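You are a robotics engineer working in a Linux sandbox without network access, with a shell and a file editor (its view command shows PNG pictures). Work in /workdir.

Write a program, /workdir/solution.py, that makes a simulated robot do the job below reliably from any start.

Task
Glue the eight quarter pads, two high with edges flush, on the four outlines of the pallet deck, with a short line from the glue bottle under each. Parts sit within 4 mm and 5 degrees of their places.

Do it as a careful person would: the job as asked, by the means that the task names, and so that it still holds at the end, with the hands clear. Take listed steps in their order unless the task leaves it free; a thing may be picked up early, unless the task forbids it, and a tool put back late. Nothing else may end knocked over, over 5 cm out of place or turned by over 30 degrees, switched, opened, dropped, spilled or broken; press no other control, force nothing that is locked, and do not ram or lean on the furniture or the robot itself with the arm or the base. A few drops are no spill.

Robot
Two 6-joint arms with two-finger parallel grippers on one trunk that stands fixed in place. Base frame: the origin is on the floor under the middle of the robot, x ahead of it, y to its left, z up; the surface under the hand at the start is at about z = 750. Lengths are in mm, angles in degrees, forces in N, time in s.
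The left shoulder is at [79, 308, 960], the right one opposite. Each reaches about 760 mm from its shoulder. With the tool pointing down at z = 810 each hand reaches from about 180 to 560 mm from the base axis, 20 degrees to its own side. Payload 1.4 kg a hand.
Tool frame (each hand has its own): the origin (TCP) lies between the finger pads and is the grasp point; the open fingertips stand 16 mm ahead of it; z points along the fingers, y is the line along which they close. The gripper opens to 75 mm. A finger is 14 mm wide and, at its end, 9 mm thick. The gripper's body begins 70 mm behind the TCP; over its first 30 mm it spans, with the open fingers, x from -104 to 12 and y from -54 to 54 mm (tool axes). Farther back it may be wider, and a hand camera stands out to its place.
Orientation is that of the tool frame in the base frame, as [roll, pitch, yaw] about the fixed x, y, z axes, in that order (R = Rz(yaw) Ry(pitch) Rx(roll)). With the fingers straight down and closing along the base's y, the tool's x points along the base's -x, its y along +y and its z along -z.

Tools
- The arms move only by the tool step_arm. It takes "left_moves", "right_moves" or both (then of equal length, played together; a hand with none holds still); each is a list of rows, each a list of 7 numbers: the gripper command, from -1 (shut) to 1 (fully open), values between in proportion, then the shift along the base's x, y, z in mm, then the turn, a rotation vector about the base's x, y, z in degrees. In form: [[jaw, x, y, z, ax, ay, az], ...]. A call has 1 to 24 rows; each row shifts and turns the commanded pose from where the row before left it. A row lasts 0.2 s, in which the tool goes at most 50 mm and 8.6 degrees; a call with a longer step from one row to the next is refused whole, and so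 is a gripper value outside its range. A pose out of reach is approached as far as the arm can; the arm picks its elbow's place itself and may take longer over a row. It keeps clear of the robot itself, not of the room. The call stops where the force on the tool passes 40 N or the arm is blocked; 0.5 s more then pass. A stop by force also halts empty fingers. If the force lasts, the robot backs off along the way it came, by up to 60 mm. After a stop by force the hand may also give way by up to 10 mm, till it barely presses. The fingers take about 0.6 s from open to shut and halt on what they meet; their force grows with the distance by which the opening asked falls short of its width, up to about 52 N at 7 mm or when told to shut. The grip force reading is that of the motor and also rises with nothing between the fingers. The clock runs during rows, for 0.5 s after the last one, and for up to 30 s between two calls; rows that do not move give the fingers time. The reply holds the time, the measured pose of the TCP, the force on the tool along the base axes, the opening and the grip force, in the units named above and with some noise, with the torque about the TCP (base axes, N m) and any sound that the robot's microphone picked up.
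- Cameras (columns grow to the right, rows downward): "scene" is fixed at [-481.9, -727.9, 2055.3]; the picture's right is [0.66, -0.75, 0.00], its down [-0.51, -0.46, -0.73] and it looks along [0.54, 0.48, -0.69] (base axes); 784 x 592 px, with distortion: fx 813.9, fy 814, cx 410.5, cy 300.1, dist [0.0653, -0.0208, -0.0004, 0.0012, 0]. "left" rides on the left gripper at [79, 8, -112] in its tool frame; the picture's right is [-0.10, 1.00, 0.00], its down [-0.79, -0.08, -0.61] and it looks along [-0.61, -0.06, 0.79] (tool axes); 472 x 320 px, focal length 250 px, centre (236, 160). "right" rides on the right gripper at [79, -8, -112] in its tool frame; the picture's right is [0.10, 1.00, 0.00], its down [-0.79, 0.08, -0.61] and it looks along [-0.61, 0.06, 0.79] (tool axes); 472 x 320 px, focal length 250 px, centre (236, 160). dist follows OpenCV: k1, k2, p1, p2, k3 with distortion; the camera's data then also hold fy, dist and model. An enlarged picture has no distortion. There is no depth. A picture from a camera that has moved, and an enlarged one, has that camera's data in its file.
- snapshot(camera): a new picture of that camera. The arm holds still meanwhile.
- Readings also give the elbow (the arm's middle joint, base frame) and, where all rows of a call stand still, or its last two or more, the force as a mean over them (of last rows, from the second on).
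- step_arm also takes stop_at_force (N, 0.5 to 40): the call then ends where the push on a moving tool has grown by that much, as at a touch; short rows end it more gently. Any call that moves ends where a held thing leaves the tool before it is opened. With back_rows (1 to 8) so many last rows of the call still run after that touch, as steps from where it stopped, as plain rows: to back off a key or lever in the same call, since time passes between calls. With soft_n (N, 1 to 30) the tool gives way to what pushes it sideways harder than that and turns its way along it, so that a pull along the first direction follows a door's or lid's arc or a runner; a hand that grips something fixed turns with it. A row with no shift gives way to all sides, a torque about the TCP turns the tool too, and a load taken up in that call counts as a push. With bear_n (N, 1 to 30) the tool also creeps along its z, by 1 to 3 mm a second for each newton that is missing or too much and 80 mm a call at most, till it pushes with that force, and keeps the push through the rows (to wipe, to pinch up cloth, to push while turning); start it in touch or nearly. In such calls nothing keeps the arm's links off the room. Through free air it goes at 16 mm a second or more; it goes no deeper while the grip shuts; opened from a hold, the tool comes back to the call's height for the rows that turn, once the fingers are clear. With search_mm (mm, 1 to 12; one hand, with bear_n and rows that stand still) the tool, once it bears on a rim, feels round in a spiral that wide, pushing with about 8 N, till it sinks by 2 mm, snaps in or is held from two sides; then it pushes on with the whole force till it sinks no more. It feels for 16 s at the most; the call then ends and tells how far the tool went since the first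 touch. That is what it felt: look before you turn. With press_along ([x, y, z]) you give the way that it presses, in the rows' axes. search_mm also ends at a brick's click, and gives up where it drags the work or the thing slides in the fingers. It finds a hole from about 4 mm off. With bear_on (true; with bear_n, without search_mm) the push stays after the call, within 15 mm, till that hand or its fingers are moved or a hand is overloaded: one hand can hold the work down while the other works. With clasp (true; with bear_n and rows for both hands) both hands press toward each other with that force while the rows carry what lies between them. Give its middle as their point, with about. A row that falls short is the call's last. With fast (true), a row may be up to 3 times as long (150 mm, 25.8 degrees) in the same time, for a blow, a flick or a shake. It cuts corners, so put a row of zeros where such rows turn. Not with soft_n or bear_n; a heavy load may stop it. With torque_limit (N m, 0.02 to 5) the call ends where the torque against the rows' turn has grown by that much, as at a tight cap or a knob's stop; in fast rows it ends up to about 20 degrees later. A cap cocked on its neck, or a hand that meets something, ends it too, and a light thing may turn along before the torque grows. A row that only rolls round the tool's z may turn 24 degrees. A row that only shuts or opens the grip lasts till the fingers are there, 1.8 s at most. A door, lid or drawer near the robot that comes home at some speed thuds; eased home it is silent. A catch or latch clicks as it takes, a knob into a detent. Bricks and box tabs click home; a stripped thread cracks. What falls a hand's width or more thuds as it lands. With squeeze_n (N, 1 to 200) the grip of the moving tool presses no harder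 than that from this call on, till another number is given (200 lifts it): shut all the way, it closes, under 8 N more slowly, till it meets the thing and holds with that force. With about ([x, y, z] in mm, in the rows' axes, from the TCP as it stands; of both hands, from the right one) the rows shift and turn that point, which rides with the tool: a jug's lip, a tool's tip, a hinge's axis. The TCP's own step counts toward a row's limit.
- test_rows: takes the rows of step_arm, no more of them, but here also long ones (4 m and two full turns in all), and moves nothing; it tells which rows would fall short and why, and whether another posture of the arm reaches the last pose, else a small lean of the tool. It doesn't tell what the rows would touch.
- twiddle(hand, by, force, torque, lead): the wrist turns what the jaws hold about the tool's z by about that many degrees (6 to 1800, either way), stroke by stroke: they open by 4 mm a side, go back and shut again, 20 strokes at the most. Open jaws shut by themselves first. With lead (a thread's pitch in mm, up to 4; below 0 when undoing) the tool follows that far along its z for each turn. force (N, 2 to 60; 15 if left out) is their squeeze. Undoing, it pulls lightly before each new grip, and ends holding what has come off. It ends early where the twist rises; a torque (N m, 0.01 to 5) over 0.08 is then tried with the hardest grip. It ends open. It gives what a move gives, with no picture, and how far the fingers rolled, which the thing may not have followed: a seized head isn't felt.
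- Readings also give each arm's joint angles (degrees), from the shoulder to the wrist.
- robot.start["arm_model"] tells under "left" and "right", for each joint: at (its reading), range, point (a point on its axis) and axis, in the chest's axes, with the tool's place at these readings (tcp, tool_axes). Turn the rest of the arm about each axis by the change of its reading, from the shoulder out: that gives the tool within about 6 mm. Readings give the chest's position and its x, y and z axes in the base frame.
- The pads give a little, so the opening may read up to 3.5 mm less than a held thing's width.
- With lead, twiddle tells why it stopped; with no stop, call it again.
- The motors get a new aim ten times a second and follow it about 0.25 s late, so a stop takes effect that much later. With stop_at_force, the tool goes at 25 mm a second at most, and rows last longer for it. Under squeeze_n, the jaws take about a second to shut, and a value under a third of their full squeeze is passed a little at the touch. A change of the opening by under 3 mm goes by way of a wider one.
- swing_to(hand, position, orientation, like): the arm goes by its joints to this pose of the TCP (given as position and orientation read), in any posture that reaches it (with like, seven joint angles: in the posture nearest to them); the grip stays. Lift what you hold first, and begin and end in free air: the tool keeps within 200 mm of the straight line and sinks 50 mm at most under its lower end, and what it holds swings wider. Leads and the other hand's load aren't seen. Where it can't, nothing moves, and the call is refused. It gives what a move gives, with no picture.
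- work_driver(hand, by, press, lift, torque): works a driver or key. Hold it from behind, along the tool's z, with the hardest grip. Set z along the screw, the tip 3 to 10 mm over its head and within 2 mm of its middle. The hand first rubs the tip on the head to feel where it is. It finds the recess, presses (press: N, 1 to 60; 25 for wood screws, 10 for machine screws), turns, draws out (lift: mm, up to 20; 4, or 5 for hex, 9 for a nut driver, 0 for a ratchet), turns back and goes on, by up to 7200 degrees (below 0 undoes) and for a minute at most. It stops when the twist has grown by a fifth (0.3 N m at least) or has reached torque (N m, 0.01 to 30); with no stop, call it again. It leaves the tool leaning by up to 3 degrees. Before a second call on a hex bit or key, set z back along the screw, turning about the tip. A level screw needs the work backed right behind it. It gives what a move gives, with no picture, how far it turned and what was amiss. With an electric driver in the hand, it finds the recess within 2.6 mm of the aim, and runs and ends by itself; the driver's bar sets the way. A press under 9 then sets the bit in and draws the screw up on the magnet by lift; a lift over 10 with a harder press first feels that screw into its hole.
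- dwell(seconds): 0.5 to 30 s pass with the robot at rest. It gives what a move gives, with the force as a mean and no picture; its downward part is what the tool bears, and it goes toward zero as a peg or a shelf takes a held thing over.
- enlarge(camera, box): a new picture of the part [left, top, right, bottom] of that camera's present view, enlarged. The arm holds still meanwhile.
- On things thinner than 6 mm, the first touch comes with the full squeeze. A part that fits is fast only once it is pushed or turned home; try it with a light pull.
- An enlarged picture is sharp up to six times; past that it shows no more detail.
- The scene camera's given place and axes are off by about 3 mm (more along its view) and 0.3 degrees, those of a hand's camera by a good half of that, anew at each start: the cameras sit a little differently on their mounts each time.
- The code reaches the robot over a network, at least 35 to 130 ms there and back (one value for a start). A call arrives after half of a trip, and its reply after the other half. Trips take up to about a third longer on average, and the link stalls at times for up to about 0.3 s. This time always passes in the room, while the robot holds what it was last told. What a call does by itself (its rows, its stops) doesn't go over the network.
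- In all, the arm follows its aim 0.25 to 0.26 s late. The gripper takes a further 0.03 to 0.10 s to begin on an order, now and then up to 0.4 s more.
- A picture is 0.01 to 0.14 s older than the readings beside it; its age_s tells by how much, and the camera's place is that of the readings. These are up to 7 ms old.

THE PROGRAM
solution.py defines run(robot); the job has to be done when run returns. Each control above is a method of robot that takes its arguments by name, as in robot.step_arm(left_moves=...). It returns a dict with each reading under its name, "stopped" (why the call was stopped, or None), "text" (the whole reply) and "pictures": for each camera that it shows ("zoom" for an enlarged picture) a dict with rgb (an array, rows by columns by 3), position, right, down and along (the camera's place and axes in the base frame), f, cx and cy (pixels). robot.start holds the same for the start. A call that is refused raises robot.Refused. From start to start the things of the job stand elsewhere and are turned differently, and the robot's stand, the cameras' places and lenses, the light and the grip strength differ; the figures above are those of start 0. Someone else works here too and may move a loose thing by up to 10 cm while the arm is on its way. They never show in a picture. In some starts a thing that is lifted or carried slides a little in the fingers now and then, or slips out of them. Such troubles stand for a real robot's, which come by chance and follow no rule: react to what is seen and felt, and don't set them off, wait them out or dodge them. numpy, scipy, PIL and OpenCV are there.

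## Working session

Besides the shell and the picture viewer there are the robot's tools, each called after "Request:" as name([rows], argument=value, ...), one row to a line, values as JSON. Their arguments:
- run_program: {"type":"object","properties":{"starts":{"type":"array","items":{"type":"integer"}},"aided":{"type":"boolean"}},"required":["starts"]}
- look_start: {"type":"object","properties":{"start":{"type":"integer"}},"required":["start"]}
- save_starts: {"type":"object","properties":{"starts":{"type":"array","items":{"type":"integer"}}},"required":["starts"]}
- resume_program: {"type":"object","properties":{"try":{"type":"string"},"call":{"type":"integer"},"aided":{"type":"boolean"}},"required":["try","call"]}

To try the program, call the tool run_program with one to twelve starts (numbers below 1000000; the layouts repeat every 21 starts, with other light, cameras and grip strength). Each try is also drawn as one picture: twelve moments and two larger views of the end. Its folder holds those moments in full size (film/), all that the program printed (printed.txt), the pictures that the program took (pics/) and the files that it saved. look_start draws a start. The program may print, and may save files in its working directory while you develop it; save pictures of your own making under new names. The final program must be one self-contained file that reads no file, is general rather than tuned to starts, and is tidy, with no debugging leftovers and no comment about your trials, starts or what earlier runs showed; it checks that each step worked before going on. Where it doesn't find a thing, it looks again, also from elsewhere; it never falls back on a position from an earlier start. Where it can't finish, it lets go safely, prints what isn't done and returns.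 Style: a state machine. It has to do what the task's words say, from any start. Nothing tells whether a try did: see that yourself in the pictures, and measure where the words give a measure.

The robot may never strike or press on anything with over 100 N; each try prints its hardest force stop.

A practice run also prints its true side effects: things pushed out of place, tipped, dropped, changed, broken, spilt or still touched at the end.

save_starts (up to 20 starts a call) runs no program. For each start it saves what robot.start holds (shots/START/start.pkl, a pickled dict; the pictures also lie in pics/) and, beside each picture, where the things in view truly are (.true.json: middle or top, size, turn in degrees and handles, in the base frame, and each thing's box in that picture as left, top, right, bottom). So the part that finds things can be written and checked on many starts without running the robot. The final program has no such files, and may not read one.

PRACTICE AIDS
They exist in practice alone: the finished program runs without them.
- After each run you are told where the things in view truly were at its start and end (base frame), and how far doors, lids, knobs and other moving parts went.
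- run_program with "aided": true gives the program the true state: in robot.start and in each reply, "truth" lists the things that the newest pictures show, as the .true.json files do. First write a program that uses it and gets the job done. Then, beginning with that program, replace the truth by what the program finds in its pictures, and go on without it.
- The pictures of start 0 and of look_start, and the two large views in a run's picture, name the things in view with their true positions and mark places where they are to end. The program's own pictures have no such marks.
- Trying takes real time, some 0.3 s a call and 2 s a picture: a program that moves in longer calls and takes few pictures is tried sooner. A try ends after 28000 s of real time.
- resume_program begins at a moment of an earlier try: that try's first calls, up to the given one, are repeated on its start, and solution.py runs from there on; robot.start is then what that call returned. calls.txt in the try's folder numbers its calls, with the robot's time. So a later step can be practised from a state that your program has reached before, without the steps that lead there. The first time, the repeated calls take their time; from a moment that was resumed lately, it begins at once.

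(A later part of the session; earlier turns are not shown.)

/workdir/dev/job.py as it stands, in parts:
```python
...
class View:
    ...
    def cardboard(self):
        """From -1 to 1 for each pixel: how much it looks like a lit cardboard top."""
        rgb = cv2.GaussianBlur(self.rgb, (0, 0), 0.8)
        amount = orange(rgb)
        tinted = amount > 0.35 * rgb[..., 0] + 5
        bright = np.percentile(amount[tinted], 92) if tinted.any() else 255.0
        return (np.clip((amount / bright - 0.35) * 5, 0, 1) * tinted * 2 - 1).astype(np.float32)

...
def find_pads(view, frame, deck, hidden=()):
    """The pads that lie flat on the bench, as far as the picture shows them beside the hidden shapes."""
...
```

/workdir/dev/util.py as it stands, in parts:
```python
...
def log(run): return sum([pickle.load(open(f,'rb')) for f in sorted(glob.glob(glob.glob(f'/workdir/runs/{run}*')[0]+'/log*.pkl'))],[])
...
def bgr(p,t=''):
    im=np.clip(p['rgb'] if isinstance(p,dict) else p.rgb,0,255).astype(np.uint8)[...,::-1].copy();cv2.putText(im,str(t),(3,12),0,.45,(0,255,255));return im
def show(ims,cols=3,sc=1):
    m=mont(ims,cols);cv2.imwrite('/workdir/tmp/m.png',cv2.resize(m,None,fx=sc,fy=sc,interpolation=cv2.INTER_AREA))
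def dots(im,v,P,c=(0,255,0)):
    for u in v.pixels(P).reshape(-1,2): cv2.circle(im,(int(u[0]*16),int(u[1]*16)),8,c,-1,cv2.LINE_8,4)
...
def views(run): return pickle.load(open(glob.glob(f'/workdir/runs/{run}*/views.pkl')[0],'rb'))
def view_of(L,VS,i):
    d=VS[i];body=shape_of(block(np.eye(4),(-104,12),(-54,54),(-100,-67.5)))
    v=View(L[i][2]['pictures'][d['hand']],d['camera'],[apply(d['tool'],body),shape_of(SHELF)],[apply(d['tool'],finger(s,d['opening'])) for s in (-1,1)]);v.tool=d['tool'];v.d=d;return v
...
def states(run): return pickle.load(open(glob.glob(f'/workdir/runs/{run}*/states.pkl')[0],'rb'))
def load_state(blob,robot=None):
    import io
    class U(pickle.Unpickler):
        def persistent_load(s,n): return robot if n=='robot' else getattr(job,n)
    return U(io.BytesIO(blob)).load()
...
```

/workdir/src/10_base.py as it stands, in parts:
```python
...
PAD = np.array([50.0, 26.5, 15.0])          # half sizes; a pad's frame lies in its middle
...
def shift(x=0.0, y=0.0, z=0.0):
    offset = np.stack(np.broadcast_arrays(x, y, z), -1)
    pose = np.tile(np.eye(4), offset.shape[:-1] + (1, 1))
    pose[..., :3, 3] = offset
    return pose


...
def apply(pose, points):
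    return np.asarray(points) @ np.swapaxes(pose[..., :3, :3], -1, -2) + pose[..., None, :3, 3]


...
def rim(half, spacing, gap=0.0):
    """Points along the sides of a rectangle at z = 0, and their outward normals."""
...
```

Request:
run_program(starts=[126,127,128,129,130,131,132,133,134,135,136,137])

```text
start 126: the program ran to its end; ended at 980 s after 489 calls; force stops 0; side effects: none; picture: runs/055_start126/film.png
truly, at the start (base frame, mm): quarter pad middle [353.0, -152.0, 765.0], turned 53.0 degrees; quarter pad middle [382.0, 396.0, 765.0], turned -126.0 degrees; quarter pad middle [452.0, -242.0, 765.0], turned 92.0 degrees; quarter pad middle [637.0, 153.0, 765.0], turned 180.0 degrees; quarter pad middle [550.0, -166.0, 765.0], turned -70.0 degrees; quarter pad middle [515.0, 412.0, 765.0], turned 123.0 degrees; quarter pad middle [694.0, -111.0, 765.0], turned 11.0 degrees; quarter pad middle [634.0, 294.0, 765.0], turned 85.0 degrees; short wall middle [364.0, 655.0, 808.0], turned -90.0 degrees; short wall middle [397.0, 655.0, 808.0], turned -90.0 degrees; white divider middle [430.0, 655.0, 800.0], turned -90.0 degrees; corner protector middle [495.0, -452.0, 830.0], turned 10.0 degrees; long wall middle [463.0, 655.0, 808.0], turned -90.0 degrees; long wall middle [496.0, 655.0, 808.0], turned -90.0 degrees; corner post middle [595.0, 590.0, 821.0], turned 180.0 degrees; pallet deck middle [465.0, 120.0, 765.0], turned -90.0 degrees
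truly, at the end (base frame, mm): quarter pad middle [405.0, 32.0, 819.0], turned 90.0 degrees; quarter pad middle [406.0, 207.0, 788.0], turned 90.0 degrees; quarter pad middle [405.0, 33.0, 789.0], turned -90.0 degrees; quarter pad middle [527.0, 32.0, 788.0], turned 90.0 degrees; quarter pad middle [528.0, 34.0, 819.0], turned 90.0 degrees; quarter pad middle [527.0, 209.0, 788.0], turned -90.0 degrees; quarter pad middle [528.0, 209.0, 819.0], turned -90.0 degrees; quarter pad middle [405.0, 208.0, 818.0], turned -90.0 degrees; short wall middle [364.0, 655.0, 808.0], turned -90.0 degrees; short wall middle [397.0, 655.0, 808.0], turned -90.0 degrees; white divider middle [430.0, 655.0, 800.0], turned -90.0 degrees; long wall middle [463.0, 655.0, 808.0], turned -90.0 degrees; corner protector middle [495.0, -452.0, 830.0], turned 10.0 degrees; long wall middle [496.0, 655.0, 808.0], turned -90.0 degrees
All eight pads are glued on.
cpu 108 time 980

start 127: the program ran to its end; ended at 864 s after 464 calls; force stops 0; side effects: none; picture: runs/055_start127/film.png
truly, at the start (base frame, mm): quarter pad middle [310.0, -164.0, 765.0], turned -19.0 degrees; quarter pad middle [299.0, 409.0, 765.0], turned -85.0 degrees; quarter pad middle [423.0, -177.0, 765.0], turned -88.0 degrees; quarter pad middle [377.0, 374.0, 765.0], turned -86.0 degrees; quarter pad middle [534.0, -126.0, 765.0], turned -118.0 degrees; quarter pad middle [619.0, 269.0, 765.0], turned -87.0 degrees; quarter pad middle [637.0, -94.0, 765.0], turned 86.0 degrees; quarter pad middle [497.0, 416.0, 765.0], turned 115.0 degrees; short wall middle [314.0, 655.0, 808.0], turned -90.0 degrees; short wall middle [347.0, 655.0, 808.0], turned -90.0 degrees; white divider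 middle [380.0, 655.0, 800.0], turned -90.0 degrees; corner protector middle [445.0, -452.0, 830.0], turned 10.0 degrees; long wall middle [413.0, 655.0, 808.0], turned -90.0 degrees; long wall middle [446.0, 655.0, 808.0], turned -90.0 degrees; corner post middle [545.0, 590.0, 821.0], turned 180.0 degrees; foam-tipped glue bottle middle [595.0, 30.0, 839.0], turned -90.0 degrees
truly, at the end (base frame, mm): quarter pad middle [354.0, 32.0, 788.0], turned 90.0 degrees; quarter pad middle [354.0, 209.0, 789.0], turned 90.0 degrees; quarter pad middle [353.0, 31.0, 819.0], turned -90.0 degrees; quarter pad middle [477.0, 208.0, 818.0], turned 90.0 degrees; quarter pad middle [478.0, 31.0, 788.0], turned -90.0 degrees; quarter pad middle [355.0, 208.0, 819.0], turned 90.0 degrees; quarter pad middle [477.0, 31.0, 818.0], turned 90.0 degrees; quarter pad middle [478.0, 208.0, 788.0], turned 90.0 degrees; corner protector middle [445.0, -452.0, 830.0], turned 10.0 degrees; white divider middle [380.0, 655.0, 800.0], turned -90.0 degrees; long wall middle [413.0, 655.0, 808.0], turned -90.0 degrees; long wall middle [446.0, 655.0, 808.0], turned -90.0 degrees; skew-cut single-ply offcut middle [572.0, -642.0, 925.0], turned 51.0 degrees; corner post middle [545.0, 590.0, 821.0], turned 180.0 degrees
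All eight pads are glued on.
cpu 78 time 864

start 128: the program ran to its end; ended at 797 s after 429 calls; force stops 1, the hardest at 40 N; side effects: none; picture: runs/055_start128/film.png
truly, at the start (base frame, mm): quarter pad middle [310.0, -187.0, 765.0], turned 136.0 degrees; quarter pad middle [307.0, 505.0, 765.0], turned 40.0 degrees; quarter pad middle [423.0, -108.0, 765.0], turned -85.0 degrees; quarter pad middle [425.0, 451.0, 765.0], turned -105.0 degrees; quarter pad middle [502.0, -101.0, 765.0], turned -88.0 degrees; quarter pad middle [607.0, 195.0, 765.0], turned -67.0 degrees; quarter pad middle [614.0, -50.0, 765.0], turned -172.0 degrees; quarter pad middle [601.0, 424.0, 765.0], turned 33.0 degrees; short wall middle [314.0, 705.0, 808.0], turned -90.0 degrees; short wall middle [347.0, 705.0, 808.0], turned -90.0 degrees; white divider middle [380.0, 705.0, 800.0], turned -90.0 degrees; long wall middle [413.0, 705.0, 808.0], turned -90.0 degrees; long wall middle [446.0, 705.0, 808.0], turned -90.0 degrees; corner protector middle [445.0, -402.0, 830.0], turned 10.0 degrees; pallet deck middle [415.0, 170.0, 765.0], turned -90.0 degrees; corner post middle [545.0, 640.0, 821.0], turned 180.0 degrees
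truly, at the end (base frame, mm): quarter pad middle [353.0, 83.0, 819.0], turned -89.0 degrees; quarter pad middle [354.0, 258.0, 819.0], turned -90.0 degrees; quarter pad middle [478.0, 258.0, 789.0], turned -90.0 degrees; quarter pad middle [354.0, 258.0, 788.0], turned 90.0 degrees; quarter pad middle [353.0, 81.0, 788.0], turned -90.0 degrees; quarter pad middle [477.0, 82.0, 818.0], turned -90.0 degrees; quarter pad middle [477.0, 258.0, 819.0], turned 90.0 degrees; quarter pad middle [478.0, 82.0, 788.0], turned -90.0 degrees; corner protector middle [445.0, -402.0, 830.0], turned 10.0 degrees; short wall middle [347.0, 705.0, 808.0], turned -90.0 degrees; white divider middle [380.0, 705.0, 800.0], turned -90.0 degrees; long wall middle [413.0, 705.0, 808.0], turned -90.0 degrees; long wall middle [446.0, 705.0, 808.0], turned -90.0 degrees; skew-cut single-ply offcut middle [572.0, -592.0, 925.0], turned 51.0 degrees; corner post middle [545.0, 640.0, 821.0], turned 180.0 degrees
set_down: the right arm was stopped: stopped in row 1 (right hand): the force on the tool passed its limit at 40 N (the readings are from after the stop); the commanded pose is now the measured one
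All eight pads are glued on.
cpu 74 time 797

start 129: the program ran to its end; ended at 1106 s after 607 calls; force stops 0; side effects: none; picture: runs/055_start129/film.png
truly, at the start (base frame, mm): quarter pad middle [351.0, -212.0, 765.0], turned -87.0 degrees; quarter pad middle [382.0, 452.0, 765.0], turned 118.0 degrees; quarter pad middle [442.0, -180.0, 765.0], turned 107.0 degrees; quarter pad middle [662.0, 191.0, 765.0], turned 65.0 degrees; quarter pad middle [541.0, -122.0, 765.0], turned -88.0 degrees; quarter pad middle [507.0, 480.0, 765.0], turned 81.0 degrees; quarter pad middle [704.0, -144.0, 765.0], turned 78.0 degrees; quarter pad middle [667.0, 486.0, 765.0], turned 31.0 degrees; short wall middle [364.0, 655.0, 808.0], turned -90.0 degrees; short wall middle [397.0, 655.0, 808.0], turned -90.0 degrees; white divider middle [430.0, 655.0, 800.0], turned -90.0 degrees; corner protector middle [495.0, -452.0, 830.0], turned 10.0 degrees; long wall middle [463.0, 655.0, 808.0], turned -90.0 degrees; long wall middle [496.0, 655.0, 808.0], turned -90.0 degrees; corner post middle [595.0, 590.0, 821.0], turned 180.0 degrees; pallet deck middle [465.0, 120.0, 765.0], turned -90.0 degrees
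truly, at the end (base frame, mm): quarter pad middle [403.0, 33.0, 788.0], turned -90.0 degrees; quarter pad middle [404.0, 209.0, 788.0], turned 90.0 degrees; quarter pad middle [403.0, 32.0, 819.0], turned 90.0 degrees; quarter pad middle [528.0, 207.0, 820.0], turned 90.0 degrees; quarter pad middle [526.0, 32.0, 789.0], turned -90.0 degrees; quarter pad middle [527.0, 208.0, 788.0], turned -90.0 degrees; quarter pad middle [526.0, 34.0, 819.0], turned 90.0 degrees; quarter pad middle [403.0, 209.0, 819.0], turned -90.0 degrees; short wall middle [364.0, 655.0, 808.0], turned -90.0 degrees; short wall middle [397.0, 655.0, 808.0], turned -90.0 degrees; white divider middle [430.0, 655.0, 800.0], turned -90.0 degrees; corner protector middle [495.0, -452.0, 830.0], turned 10.0 degrees; long wall middle [463.0, 655.0, 808.0], turned -90.0 degrees; long wall middle [496.0, 655.0, 808.0], turned -90.0 degrees
All eight pads are glued on.
cpu 122 time 1106

start 130: the program ran to its end; ended at 826 s after 437 calls; force stops 0; side effects: none; picture: runs/055_start130/film.png
truly, at the start (base frame, mm): quarter pad middle [646.0, 306.0, 765.0], turned 137.0 degrees; quarter pad middle [23.0, 619.0, 765.0], turned -43.0 degrees; quarter pad middle [547.0, 155.0, 765.0], turned -82.0 degrees; quarter pad middle [88.0, 496.0, 765.0], turned -90.0 degrees; quarter pad middle [434.0, 128.0, 765.0], turned -52.0 degrees; quarter pad middle [215.0, 758.0, 765.0], turned 5.0 degrees; quarter pad middle [640.0, 438.0, 765.0], turned -29.0 degrees; quarter pad middle [478.0, 603.0, 765.0], turned 97.0 degrees; pallet deck middle [315.0, 414.0, 765.0], turned -45.0 degrees; corner post middle [74.0, 837.0, 821.0], turned -135.0 degrees; foam-tipped glue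 bottle middle [506.0, 477.0, 839.0], turned -45.0 degrees; long wall middle [-65.0, 791.0, 808.0], turned -45.0 degrees; short wall middle [-112.0, 744.0, 808.0], turned -45.0 degrees; white divider middle [-88.0, 767.0, 800.0], turned -45.0 degrees; long wall middle [-42.0, 814.0, 808.0], turned -45.0 degrees; short wall middle [-135.0, 721.0, 808.0], turned -45.0 degrees
truly, at the end (base frame, mm): quarter pad middle [210.0, 434.0, 819.0], turned 135.0 degrees; quarter pad middle [422.0, 397.0, 788.0], turned 135.0 degrees; quarter pad middle [296.0, 522.0, 789.0], turned -45.0 degrees; quarter pad middle [209.0, 434.0, 789.0], turned 135.0 degrees; quarter pad middle [333.0, 310.0, 789.0], turned -45.0 degrees; quarter pad middle [422.0, 397.0, 818.0], turned -45.0 degrees; quarter pad middle [333.0, 310.0, 819.0], turned -45.0 degrees; quarter pad middle [297.0, 521.0, 819.0], turned 135.0 degrees; pallet deck middle [315.0, 415.0, 765.0], turned -45.0 degrees; foam-tipped glue bottle middle [504.0, 478.0, 839.0], turned -44.0 degrees; corner post middle [74.0, 837.0, 821.0], turned -135.0 degrees; long wall middle [-65.0, 791.0, 808.0], turned -45.0 degrees; long wall middle [-42.0, 814.0, 808.0], turned -45.0 degrees; short wall middle [-112.0, 744.0, 808.0], turned -45.0 degrees; white divider middle [-88.0, 767.0, 800.0], turned -45.0 degrees; short wall middle [-135.0, 721.0, 808.0], turned -45.0 degrees
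All eight pads are glued on.
cpu 82 time 826

start 131: the program ran to its end; ended at 833 s after 456 calls; force stops 0; side effects: none; picture: runs/055_start131/film.png
truly, at the start (base frame, mm): quarter pad middle [326.0, -95.0, 765.0], turned -95.0 degrees; quarter pad middle [301.0, 478.0, 765.0], turned -55.0 degrees; quarter pad middle [405.0, -49.0, 765.0], turned -92.0 degrees; quarter pad middle [405.0, 458.0, 765.0], turned -96.0 degrees; quarter pad middle [500.0, -33.0, 765.0], turned -114.0 degrees; quarter pad middle [492.0, 491.0, 765.0], turned -79.0 degrees; quarter pad middle [687.0, 4.0, 765.0], turned 171.0 degrees; quarter pad middle [616.0, 464.0, 765.0], turned -96.0 degrees; corner protector middle [445.0, -352.0, 830.0], turned 10.0 degrees; short wall middle [314.0, 755.0, 808.0], turned -90.0 degrees; short wall middle [347.0, 755.0, 808.0], turned -90.0 degrees; white divider middle [380.0, 755.0, 800.0], turned -90.0 degrees; pallet deck middle [415.0, 220.0, 765.0], turned -90.0 degrees; long wall middle [413.0, 755.0, 808.0], turned -90.0 degrees; long wall middle [446.0, 755.0, 808.0], turned -90.0 degrees; corner post middle [545.0, 690.0, 821.0], turned 180.0 degrees
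truly, at the end (base frame, mm): quarter pad middle [353.0, 132.0, 788.0], turned -90.0 degrees; quarter pad middle [476.0, 307.0, 789.0], turned 90.0 degrees; quarter pad middle [476.0, 130.0, 788.0], turned -90.0 degrees; quarter pad middle [354.0, 308.0, 819.0], turned -90.0 degrees; quarter pad middle [354.0, 132.0, 819.0], turned -90.0 degrees; quarter pad middle [353.0, 307.0, 788.0], turned 90.0 degrees; quarter pad middle [477.0, 130.0, 819.0], turned 90.0 degrees; quarter pad middle [477.0, 307.0, 819.0], turned 90.0 degrees; corner protector middle [445.0, -352.0, 830.0], turned 10.0 degrees; white divider middle [380.0, 755.0, 800.0], turned -90.0 degrees; long wall middle [413.0, 755.0, 808.0], turned -90.0 degrees; long wall middle [446.0, 755.0, 808.0], turned -90.0 degrees; skew-cut single-ply offcut middle [572.0, -542.0, 925.0], turned 51.0 degrees
All eight pads are glued on.
cpu 82 time 833

start 132: the program ran to its end; ended at 929 s after 514 calls; force stops 0; side effects: none; picture: runs/055_start132/film.png
truly, at the start (base frame, mm): quarter pad middle [283.0, -62.0, 765.0], turned -94.0 degrees; quarter pad middle [312.0, 444.0, 765.0], turned -119.0 degrees; quarter pad middle [438.0, -122.0, 765.0], turned -61.0 degrees; quarter pad middle [414.0, 444.0, 765.0], turned -90.0 degrees; quarter pad middle [649.0, -170.0, 765.0], turned 66.0 degrees; quarter pad middle [498.0, 528.0, 765.0], turned -80.0 degrees; quarter pad middle [686.0, -8.0, 765.0], turned -103.0 degrees; quarter pad middle [599.0, 462.0, 765.0], turned -89.0 degrees; short wall middle [314.0, 705.0, 808.0], turned -90.0 degrees; short wall middle [347.0, 705.0, 808.0], turned -90.0 degrees; white divider middle [380.0, 705.0, 800.0], turned -90.0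 degrees; long wall middle [413.0, 705.0, 808.0], turned -90.0 degrees; corner protector middle [445.0, -402.0, 830.0], turned 10.0 degrees; long wall middle [446.0, 705.0, 808.0], turned -90.0 degrees; corner post middle [545.0, 640.0, 821.0], turned 180.0 degrees; pallet deck middle [415.0, 170.0, 765.0], turned -90.0 degrees
truly, at the end (base frame, mm): quarter pad middle [476.0, 82.0, 788.0], turned -90.0 degrees; quarter pad middle [475.0, 260.0, 819.0], turned -90.0 degrees; quarter pad middle [353.0, 83.0, 789.0], turned 90.0 degrees; quarter pad middle [354.0, 258.0, 789.0], turned 90.0 degrees; quarter pad middle [353.0, 85.0, 821.0], turned -91.0 degrees; quarter pad middle [476.0, 260.0, 788.0], turned 90.0 degrees; quarter pad middle [475.0, 83.0, 819.0], turned -90.0 degrees; quarter pad middle [353.0, 259.0, 819.0], turned -90.0 degrees; short wall middle [314.0, 705.0, 808.0], turned -90.0 degrees; corner protector middle [445.0, -402.0, 830.0], turned 10.0 degrees; short wall middle [347.0, 705.0, 808.0], turned -90.0 degrees; white divider middle [380.0, 705.0, 800.0], turned -90.0 degrees; long wall middle [413.0, 705.0, 808.0], turned -90.0 degrees; long wall middle [446.0, 705.0, 808.0], turned -90.0 degrees; skew-cut single-ply offcut middle [572.0, -592.0, 925.0], turned 51.0 degrees; corner post middle [545.0, 640.0, 821.0], turned 180.0 degrees
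pick: the left arm was stopped: stopped in row 6 (left hand): the held thing left the tool; the commanded pose is now the measured one
All eight pads are glued on.
cpu 98 time 930

start 133: the program ran to its end; ended at 415 s after 206 calls; force stops 0; side effects: none; picture: runs/055_start133/film.png
truly, at the start (base frame, mm): quarter pad middle [422.0, 112.0, 765.0], turned 148.0 degrees; quarter pad middle [48.0, 481.0, 765.0], turned 149.0 degrees; quarter pad middle [593.0, 127.0, 765.0], turned -141.0 degrees; quarter pad middle [104.0, 554.0, 765.0], turned -39.0 degrees; quarter pad middle [553.0, 241.0, 765.0], turned -36.0 degrees; quarter pad middle [260.0, 598.0, 765.0], turned 7.0 degrees; quarter pad middle [560.0, 526.0, 765.0], turned -37.0 degrees; quarter pad middle [385.0, 554.0, 765.0], turned -138.0 degrees; corner post middle [74.0, 766.0, 821.0], turned -135.0 degrees; long wall middle [-42.0, 743.0, 808.0], turned -45.0 degrees; long wall middle [-65.0, 720.0, 808.0], turned -45.0 degrees; pallet deck middle [315.0, 343.0, 765.0], turned -45.0 degrees; corner post middle [31.0, 810.0, 821.0], turned 135.0 degrees; white divider middle [-88.0, 697.0, 800.0], turned -45.0 degrees; leaflet middle [409.0, 780.0, 883.0], turned -47.0 degrees; foam-tipped glue bottle middle [506.0, 406.0, 839.0], turned -45.0 degrees
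truly, at the end (base frame, mm): quarter pad middle [333.0, 469.0, 800.0], turned 130.0 degrees; quarter pad middle [48.0, 481.0, 765.0], turned 149.0 degrees; quarter pad middle [557.0, 71.0, 765.0], turned -139.0 degrees; quarter pad middle [104.0, 554.0, 765.0], turned -39.0 degrees; quarter pad middle [352.0, 255.0, 792.0], turned -50.0 degrees; quarter pad middle [260.0, 598.0, 765.0], turned 7.0 degrees; quarter pad middle [433.0, 520.0, 783.0], turned -47.0 degrees; quarter pad middle [390.0, 558.0, 765.0], turned -137.0 degrees; pallet deck middle [344.0, 362.0, 773.0], turned -50.0 degrees; corner post middle [74.0, 766.0, 821.0], turned -135.0 degrees; foam-tipped glue bottle middle [505.0, 407.0, 839.0], turned -45.0 degrees; leaflet middle [409.0, 780.0, 883.0], turned -47.0 degrees; long wall middle [-42.0, 743.0, 808.0], turned -45.0 degrees; long wall middle [-65.0, 720.0, 808.0], turned -45.0 degrees; corner post middle [31.0, 810.0, 821.0], turned 135.0 degrees; white divider middle [-88.0, 697.0, 800.0], turned -45.0 degrees
Not done: 6 of the eight pads aren't glued on.
cpu 41 time 415

start 134: the program ran to its end; ended at 878 s after 468 calls; force stops 0; side effects: none; picture: runs/055_start134/film.png
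truly, at the start (base frame, mm): quarter pad middle [360.0, -286.0, 765.0], turned 21.0 degrees; quarter pad middle [357.0, 260.0, 765.0], turned 56.0 degrees; quarter pad middle [465.0, -266.0, 765.0], turned -85.0 degrees; quarter pad middle [493.0, 265.0, 765.0], turned -118.0 degrees; quarter pad middle [561.0, -244.0, 765.0], turned -70.0 degrees; quarter pad middle [620.0, 282.0, 765.0], turned -137.0 degrees; quarter pad middle [676.0, -210.0, 765.0], turned 131.0 degrees; quarter pad middle [651.0, 114.0, 765.0], turned -14.0 degrees; pallet deck middle [465.0, 20.0, 765.0], turned -90.0 degrees; foam-tipped glue bottle middle [645.0, -70.0, 839.0], turned -90.0 degrees; corner protector middle [495.0, -552.0, 830.0], turned 10.0 degrees
truly, at the end (base frame, mm): quarter pad middle [403.0, -68.0, 788.0], turned 90.0 degrees; quarter pad middle [403.0, 108.0, 788.0], turned -90.0 degrees; quarter pad middle [403.0, -68.0, 819.0], turned 90.0 degrees; quarter pad middle [404.0, 107.0, 818.0], turned 90.0 degrees; quarter pad middle [527.0, -68.0, 788.0], turned 90.0 degrees; quarter pad middle [527.0, 108.0, 789.0], turned 90.0 degrees; quarter pad middle [526.0, -69.0, 819.0], turned -90.0 degrees; quarter pad middle [525.0, 103.0, 819.0], turned -90.0 degrees; short wall middle [364.0, 555.0, 808.0], turned -90.0 degrees; short wall middle [397.0, 555.0, 808.0], turned -90.0 degrees; white divider middle [430.0, 555.0, 800.0], turned -90.0 degrees; corner protector middle [495.0, -552.0, 830.0], turned 10.0 degrees; long wall middle [463.0, 555.0, 808.0], turned -90.0 degrees; long wall middle [496.0, 555.0, 808.0], turned -90.0 degrees
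All eight pads are glued on.
cpu 87 time 878

start 135: the program ran to its end; ended at 779 s after 428 calls; force stops 0; side effects: none; picture: runs/055_start135/film.png
truly, at the start (base frame, mm): quarter pad middle [374.0, 134.0, 765.0], turned 170.0 degrees; quarter pad middle [39.0, 506.0, 765.0], turned -167.0 degrees; quarter pad middle [493.0, 167.0, 765.0], turned -32.0 degrees; quarter pad middle [93.0, 613.0, 765.0], turned -58.0 degrees; quarter pad middle [528.0, 245.0, 765.0], turned -45.0 degrees; quarter pad middle [316.0, 593.0, 765.0], turned -61.0 degrees; quarter pad middle [564.0, 532.0, 765.0], turned 23.0 degrees; quarter pad middle [156.0, 717.0, 765.0], turned -41.0 degrees; foam-tipped glue bottle middle [470.0, 442.0, 839.0], turned -45.0 degrees; pallet deck middle [279.0, 378.0, 765.0], turned -45.0 degrees; leaflet middle [359.0, 812.0, 883.0], turned -36.0 degrees
truly, at the end (base frame, mm): quarter pad middle [305.0, 504.0, 831.0], turned -51.0 degrees; quarter pad middle [321.0, 292.0, 792.0], turned 129.0 degrees; quarter pad middle [212.0, 429.0, 792.0], turned -52.0 degrees; quarter pad middle [319.0, 291.0, 822.0], turned 128.0 degrees; quarter pad middle [417.0, 367.0, 802.0], turned -51.0 degrees; quarter pad middle [307.0, 506.0, 801.0], turned -51.0 degrees; quarter pad middle [212.0, 428.0, 822.0], turned 129.0 degrees; quarter pad middle [416.0, 367.0, 832.0], turned 129.0 degrees; pallet deck middle [315.0, 399.0, 773.0], turned -52.0 degrees; foam-tipped glue bottle middle [468.0, 442.0, 839.0], turned -44.0 degrees; leaflet middle [359.0, 812.0, 883.0], turned -36.0 degrees; corner post middle [39.0, 802.0, 821.0], turned -135.0 degrees; long wall middle [-77.0, 779.0, 808.0], turned -45.0 degrees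; long wall middle [-100.0, 755.0, 808.0], turned -45.0 degrees; corner post middle [-4.0, 845.0, 821.0], turned 135.0 degrees; white divider middle [-124.0, 732.0, 800.0], turned -45.0 degrees
All eight pads are glued on.
cpu 57 time 779

start 136: the program ran to its end; ended at 1065 s after 588 calls; force stops 0; side effects: none; picture: runs/055_start136/film.png
truly, at the start (base frame, mm): quarter pad middle [394.0, -283.0, 765.0], turned -179.0 degrees; quarter pad middle [382.0, 416.0, 765.0], turned 89.0 degrees; quarter pad middle [482.0, -171.0, 765.0], turned -178.0 degrees; quarter pad middle [475.0, 370.0, 765.0], turned -101.0 degrees; quarter pad middle [552.0, -271.0, 765.0], turned 1.0 degrees; quarter pad middle [656.0, 320.0, 765.0], turned -102.0 degrees; quarter pad middle [648.0, -140.0, 765.0], turned 175.0 degrees; quarter pad middle [673.0, 116.0, 765.0], turned -145.0 degrees; short wall middle [364.0, 605.0, 808.0], turned -90.0 degrees; short wall middle [397.0, 605.0, 808.0], turned -90.0 degrees; white divider middle [430.0, 605.0, 800.0], turned -90.0 degrees; long wall middle [463.0, 605.0, 808.0], turned -90.0 degrees; corner protector middle [495.0, -502.0, 830.0], turned 10.0 degrees; long wall middle [496.0, 605.0, 808.0], turned -90.0 degrees; corner post middle [595.0, 540.0, 821.0], turned 180.0 degrees; corner post middle [595.0, 600.0, 821.0], turned 90.0 degrees
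truly, at the end (base frame, mm): quarter pad middle [405.0, -18.0, 789.0], turned -90.0 degrees; quarter pad middle [528.0, 159.0, 789.0], turned -90.0 degrees; quarter pad middle [405.0, -17.0, 819.0], turned -90.0 degrees; quarter pad middle [405.0, 159.0, 788.0], turned 90.0 degrees; quarter pad middle [526.0, -17.0, 788.0], turned 90.0 degrees; quarter pad middle [405.0, 160.0, 819.0], turned 90.0 degrees; quarter pad middle [527.0, -18.0, 818.0], turned -90.0 degrees; quarter pad middle [527.0, 159.0, 819.0], turned 90.0 degrees; short wall middle [364.0, 605.0, 808.0], turned -90.0 degrees; short wall middle [397.0, 605.0, 808.0], turned -90.0 degrees; white divider middle [430.0, 605.0, 800.0], turned -90.0 degrees; long wall middle [463.0, 605.0, 808.0], turned -90.0 degrees; corner protector middle [495.0, -502.0, 830.0], turned 10.0 degrees; long wall middle [496.0, 605.0, 808.0], turned -90.0 degrees
take_bottle: the bottle doesn't sit right in the fingers
All eight pads are glued on.
cpu 92 time 1066

start 137: the program ran to its end; ended at 874 s after 457 calls; force stops 0; side effects: none; picture: runs/055_start137/film.png
truly, at the start (base frame, mm): quarter pad middle [319.0, -272.0, 765.0], turned -99.0 degrees; quarter pad middle [329.0, 371.0, 765.0], turned 99.0 degrees; quarter pad middle [422.0, -178.0, 765.0], turned -89.0 degrees; quarter pad middle [420.0, 310.0, 765.0], turned -84.0 degrees; quarter pad middle [524.0, -165.0, 765.0], turned -93.0 degrees; quarter pad middle [603.0, 236.0, 765.0], turned -66.0 degrees; quarter pad middle [687.0, -168.0, 765.0], turned -95.0 degrees; quarter pad middle [572.0, 372.0, 765.0], turned -59.0 degrees; short wall middle [314.0, 605.0, 808.0], turned -90.0 degrees; short wall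 middle [347.0, 605.0, 808.0], turned -90.0 degrees; white divider middle [380.0, 605.0, 800.0], turned -90.0 degrees; long wall middle [413.0, 605.0, 808.0], turned -90.0 degrees; long wall middle [446.0, 605.0, 808.0], turned -90.0 degrees; corner post middle [545.0, 540.0, 821.0], turned 180.0 degrees; corner protector middle [445.0, -502.0, 830.0], turned 10.0 degrees; corner post middle [545.0, 600.0, 821.0], turned 90.0 degrees
truly, at the end (base frame, mm): quarter pad middle [355.0, -18.0, 819.0], turned -90.0 degrees; quarter pad middle [354.0, 159.0, 788.0], turned 90.0 degrees; quarter pad middle [354.0, -18.0, 788.0], turned -90.0 degrees; quarter pad middle [478.0, 159.0, 788.0], turned -90.0 degrees; quarter pad middle [479.0, -18.0, 788.0], turned -90.0 degrees; quarter pad middle [478.0, 158.0, 819.0], turned -90.0 degrees; quarter pad middle [478.0, -19.0, 818.0], turned -90.0 degrees; quarter pad middle [354.0, 159.0, 819.0], turned -90.0 degrees; short wall middle [314.0, 605.0, 808.0], turned -90.0 degrees; short wall middle [347.0, 605.0, 808.0], turned -90.0 degrees; white divider middle [380.0, 605.0, 800.0], turned -90.0 degrees; corner protector middle [445.0, -502.0, 830.0], turned 10.0 degrees; long wall middle [413.0, 605.0, 808.0], turned -90.0 degrees; long wall middle [446.0, 605.0, 808.0], turned -90.0 degrees; corner post middle [545.0, 540.0, 821.0], turned 180.0 degrees; corner post middle [545.0, 600.0, 821.0], turned 90.0 degrees
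All eight pads are glued on.
cpu 87 time 874
```

```bash
cd /workdir/dev; cp -r ../src ../tmp/src_055; cut -c1-150 ../runs/055_start133/trace.txt | tail -70
```

```text
   0.0 #0 == find_deck left
  10.9 #5 == calibrate left
  49.9 #19 deck [309.78 346.54 773.     0.     0.   -44.93] 7
  49.9 #19 == survey left
  70.5 #31 pads [(419, 115, 2), (553, 531, 3), (379, 558, 3), (549, 247, 4), (589, 133, 3), (251, 602, 2)] bottle [502.88 409.94]
  70.5 #31 == survey left
  96.8 #44 pads [(419, 115, 3), (553, 531, 3), (551, 247, 5), (589, 133, 4), (251, 602, 4), (96, 558, 2)] bottle [502.88 409.94]
  96.8 #44 == survey left
 119.0 #55 pads [(421, 114, 4), (553, 531, 3), (551, 247, 5), (592, 130, 5)] bottle [502.88 409.94]
 119.0 #55 == pick left [592. 130.] t42 b12 r0 y-0 -> [398. 541.] 38
 129.1 #58 == pick left [553. 531.] t15 b12 r15 y-0 -> [398. 541.] 46
 144.9 #65 == set_down left
 157.5 #73 == take_bottle left
 168.4 #79   hand [-0.93  0.27 -0.62 -0.25 -0.02 -0.  ] 41.1 (52, 53)
 168.4 #79 == draw_lines left
 171.5 #81   hand [-0.48  0.22 -1.46 -0.12 -0.6  -0.07] 41.1 (53, 53)
 186.2 #87   hand [-0.67  0.26 -1.15 -0.03 -0.42 -0.12] 41.1 (53, 53)
 198.0 #91 == return_bottle left
 200.6 #93   hand [-1.56  0.31 -0.18 -0.1  -3.98 -0.09] 41.1 (51, 54)
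 205.3 #96   hand [-1.29  0.23 -0.47  0.   -3.93 -0.14] 41.1 (29, 29)
 208.9 #99 == inspect_glue left
 211.4 #101   sight [-0.9  0.8  0.4  0.1 -0.1 -0. ] 220 221 err 
 211.4 #101   glue 57 418
 213.7 #103   sight [-2.5 -0.4  0.1  0.1  0.   0.1] 297 297 err 
 213.7 #103   glue 49 355
 213.7 #103 == pick left [421. 114.] t-0 b-0 r0 y-0 -> 0 1
 226.6 #111 == gauge_pad left
 226.6 #112   hand [-1.85  0.26 -1.86  0.15 -0.65  0.06] 52.1 (80, 92)
 226.6 #112 == bring_pad left
 230.8 #114   SLID [ 0.41 -0.03 -7.21  0.    0.1  -0.01]
 230.8 #114   sight [-2.5 -0.8  0.1 -0.  -0.   0. ] 172 174 err [ 2.25  0.02 38.65  0.37  0.17  0.15]
 232.9 #116   sight [-2.5 -0.8  0.1 -0.  -0.   0. ] 123 144 err [ 2.17  4.97  8.43  1.28 -0.76 -0.09]
 234.4 #117 == lower_pad left
 236.7 #120   sight [-2.2 -0.8  0.   0.  -0.  -0. ] 111 120 err [ 0.64  2.79  4.24  0.55 -0.31 -0.09]
 238.3 #122   sight [-1.7 -0.7 -0.   0.  -0.  -0. ] 113 121 err [-0.26  0.54 -0.45 -0.35 -0.02 -0.11]
 238.3 #122 == fix_pad left
 252.4 #127 laid 0 [-0.26  0.54 15.    0.    0.   -0.11]
 252.4 #127 == check_pad left
 252.4 #128   sight [-1.8 -0.4  0.1 -0.  -0.1 -0. ] 240 256 err 
 259.3 #131   sight [-2.1 -0.1  0.1  0.1  0.  -0. ] 168 180 err 
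 259.3 #131 == pick left [384. 562.] t10 b12 r0 y-0 -> 1 8
 263.8 #133 == haul_deck left
 269.4 #135   sight [-2.5 -1.3 -0.2  0.1  0.   0.1] 124 147 err 
 289.3 #144 == locate_deck left
 294.5 #148   deck True [ 7.31 33.15 30.82  3.99 -0.67 -4.78] 255 286
 303.0 #151   deck True [ 7.07 33.75 31.19  3.98 -0.45 -4.83] 315 340
 311.3 #154   deck True [ 7.09 33.65 31.11  4.08 -0.38 -4.81] 378 406
 311.3 #154 == take_bottle left
 322.5 #160   hand [-0.23  0.35 -1.35  0.07 -0.08  0.06] 40.8 (48, 53)
 322.5 #160 == draw_lines left
 325.1 #162   hand [-0.05  0.23 -1.54  0.    0.01  0.11] 40.8 (48, 53)
 338.5 #167 == return_bottle left
 340.9 #169   hand [-0.21  0.42 -1.36  0.1   0.17  0.04] 40.8 (49, 53)
 345.6 #172   hand [-0.13  0.26 -1.56  0.18  0.2  -0.04] 40.8 (27, 28)
 349.6 #175 == inspect_glue left
 352.5 #177   sight [ 1.5  0.1  0.1 -0.  -0.2 -0. ] 210 217 err 
 352.5 #177   glue 56 420
 352.5 #177 == pick left [551. 247.] t10 b-0 r0 y-0 -> 3 10
 363.7 #184 == gauge_pad left
 363.7 #185   hand [-0.24  0.22 -1.72 -0.11 -0.23 -0.1 ] 52.4 (90, 92)
 363.7 #185 == bring_pad left
 368.6 #187   sight [ 0.4 -0.   0.4  0.1 -0.  -0.1] 114 114 err [-0.9   4.57 45.13  0.11  0.04  0.1 ]
 370.9 #189   sight [-0.1 -0.4  0.3  0.1 -0.  -0.1] 92 92 err [ 4.78  3.93  8.45  0.89 -1.42  0.17]
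 372.3 #190 == lower_pad left
 374.4 #193   sight [ 0.2  0.2  0.4  0.1 -0.1 -0.1] 87 87 err [ 1.37  0.76  3.01  0.18 -0.5   0.05]
 379.2 #198   sight [-0.3 -0.5  0.3  0.1 -0.1 -0. ] 70 70 err [-0.84 -0.25 -1.08 -0.24  0.35  0.06]
 379.2 #198 == fix_pad left
 393.3 #203 laid 3 [-0.84 -0.25 15.    0.    0.    0.06]
 393.3 #203 == check_pad left
 393.3 #204   sight [ 1.3  0.6  0.3  0.1 -0.3 -0. ] 111 135 err 
```

```bash
cd /workdir/dev; grep -n "== pick" ../runs/055_start134/trace.txt | cut -c1-120; grep -B12 -A3 "laid . \[.* 45" ../runs/055_start134/trace.txt | cut -c1-150 | tail -70
```

```text
25: 220.2 #102 == pick left [629. 274.] t28 b12 r0 y-0 -> 0 45
39: 271.0 #133 == pick right [ 560. -253.] t-10 b-0 r0 y-0 -> 1 19
53: 336.5 #169 == pick left [367. 257.] t-0 b-0 r0 y-0 -> 2 1
66: 384.3 #200 == pick right [ 359. -291.] t-0 b-0 r0 y-0 -> 3 1
82: 468.3 #241 == pick left [679. 154.] t47 b-0 r0 y-0 -> [378. 365.] 74
87: 522.8 #268 == pick right [ 628. -262.] t28 b12 r9 y-0 -> [ 365. -360.] 56
107: 640.3 #332 == pick left [376. 366.] t-20 b-0 r0 y-0 -> 0 17
121: 701.2 #369 == pick right [ 359. -361.] t-10 b-0 r0 y-0 -> 1 16
135: 757.4 #402 == pick left [502. 259.] t-0 b-0 r0 y-0 -> 2 5
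148: 806.7 #435 == pick right [ 462. -275.] t-0 b-0 r0 y-0 -> 3 2
 640.3 #332   sight [-0.1 -0.1  0.5  0.2  0.1 -0. ] 180 204 err 
 640.3 #332   glue 60 495
 640.3 #332 == pick left [376. 366.] t-20 b-0 r0 y-0 -> 0 17
 659.0 #341 == gauge_pad left
 659.0 #342   hand [ 0.46  0.32  0.13 -0.1   0.61  0.29] 51.9 (66, 72)
 659.0 #342 == bring_pad left
 666.9 #345   sight [ 5.3 -0.2  0.1  0.  -0.   0.2] 68 75 err [ 6.01 -2.77 46.67 -1.11 -0.07 -0.64]
 669.2 #347   sight [ 5.3 -0.4  0.1  0.  -0.   0.1] 61 71 err [-0.45 -3.94 10.28 -1.    0.19  0.03]
 670.6 #348 == lower_pad left
 678.4 #357   sight [ 5.   0.4  0.1  0.  -0.   0.1] 61 71 err [-0.64 -1.1   1.95 -0.12  0.4   0.11]
 682.0 #361   sight [ 5.1  0.2  0.1  0.  -0.   0.1] 59 70 err [-0.82  1.14  0.81  0.42  0.3   0.02]
 682.0 #361 == fix_pad left
 695.4 #366 laid 0 [ 0.82 -1.14 45.    0.    0.    0.02]
 695.4 #366 == check_pad left
 695.4 #367   sight [4.8 0.5 0.4 0.1 0.  0.4] 63 88 err 
 701.2 #369   sight [-0.2 -0.   0.8  0.1 -0.1 -0.1] 250 294 err 
 701.2 #369 == pick right [ 359. -361.] t-10 b-0 r0 y-0 -> 1 16
 719.1 #377 == gauge_pad right
 719.1 #378   hand [ 0.56 -0.81 -0.53 -0.01  0.99  0.09] 52.1 (84, 92)
 719.1 #378 == bring_pad right
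 727.3 #381   sight [ 0.9 -1.7  0.1  0.   0.   0.1] 82 87 err [-1.34  2.29 46.51  0.07  0.09  0.12]
 729.7 #383   sight [ 1.1 -2.1  0.1  0.   0.   0. ] 56 70 err [-1.8   3.16 10.13  0.99  0.43 -0.11]
 731.0 #384 == lower_pad right
 733.1 #387   sight [ 2.  -1.7  0.1  0.   0.   0. ] 52 64 err [-1.33  1.56  3.35  0.53  0.31 -0.12]
 739.7 #394   sight [ 1.6 -1.9  0.1  0.   0.   0. ] 67 79 err [ 0.18 -0.02  0.83 -0.08 -0.11 -0.09]
 739.7 #394 == fix_pad right
 753.0 #399 laid 1 [ 0.18 -0.02 45.    0.    0.   -0.09]
 753.0 #399 == check_pad right
 753.0 #400   sight [ 1.1 -1.6  0.5  0.1  0.  -0.1] 82 84 err 
 757.4 #402   sight [ 1.1 -0.2  0.9  0.4 -0.   0.1] 356 384 err 
 757.4 #402 == pick left [502. 259.] t-0 b-0 r0 y-0 -> 2 5
 773.7 #411 == gauge_pad left
 773.7 #412   hand [-1.02  0.28 -2.1   0.08  0.33  0.19] 52.5 (72, 92)
 773.7 #412 == bring_pad left
 779.8 #414   sight [-0.5  0.3  0.9 -0.3 -0.1  0.1] 112 127 err [-0.72 -0.97 43.28 -0.07  0.13  0.02]
 781.9 #416   sight [-0.7  0.3  0.9 -0.3 -0.1  0.1] 89 112 err [ 4.59  4.17 12.09  1.83 -1.1  -0.03]
 783.1 #417 == lower_pad left
 786.1 #421   sight [-0.7  0.7  0.9 -0.3 -0.1  0.1] 105 110 err [0.6  0.6  3.99 0.47 0.06 0.13]
 793.4 #429   sight [-1.1  0.4  0.9 -0.3 -0.1  0. ] 106 108 err [ 0.81  0.47 -0.08  0.27  0.25 -0.  ]
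 793.4 #429 == fix_pad left
 806.7 #434 laid 2 [ 0.81  0.47 45.    0.    0.   -0.  ]
 806.7 #434 == check_pad left
 806.7 #435   sight [-0.8 -0.4  0.4 -0.2  0.  -0. ] 160 172 err 
 806.7 #435 == pick right [ 462. -275.] t-0 b-0 r0 y-0 -> 3 2
 823.5 #443 == gauge_pad right
 823.5 #444   hand [-0.41 -0.81 -2.2  -0.25 -0.45  0.08] 52.3 (76, 92)
 823.5 #444 == bring_pad right
 830.8 #447   sight [ 1.1 -0.7  0.6 -0.3  0.   0.1] 105 117 err [ 0.87 -2.34 46.05 -0.6   0.06 -0.43]
 833.2 #449   sight [ 0.6 -0.6  0.6 -0.3  0.   0.1] 80 100 err [ 2.65 -3.39 10.79 -1.39 -0.9   0.2 ]
 836.5 #452 == lower_pad right
 839.4 #456   sight [ 1.3  0.1  0.8 -0.3  0.  -0.1] 75 90 err [ 1.84 -0.14  3.26 -0.23 -0.46  0.28]
 842.9 #460   sight [ 1.6 -0.6  0.7 -0.3  0.  -0.2] 80 90 err [ 0.88  0.09 -0.62  0.1   0.11  0.32]
 842.9 #460 == fix_pad right
 856.3 #465 laid 3 [-0.88 -0.09 45.    0.    0.    0.32]
 856.3 #465 == check_pad right
 856.3 #466   sight [ 2.1 -1.2  0.4 -0.3 -0.1 -0.1] 148 157 err 
```

```bash
cd /workdir/dev; cat > t70.py <<'EOF'
from util import *
run=sys.argv[1];L=log(run);VS=views(run);ST=states(run);ims=[]
J=load_state(ST[19][1]) if 19 in ST else None;b=J.bench
for i in [i for i in sorted(VS) if int(sys.argv[2])<=i<=int(sys.argv[3])]:
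    v=view_of(L,VS,i);im=bgr(v,i)
    for p in find_pads(v,b.frame,b.deck): dots(im,v,apply(p@shift(z=15),rim(PAD,5.0)[0]))
    ims+=[im,np.repeat(((v.cardboard()+1)*127).astype(np.uint8)[...,None],3,2)]
show(ims,4,.8)
EOF
timeout 200 python t70.py 055_start133 20 44
```

```text
(no output)
```

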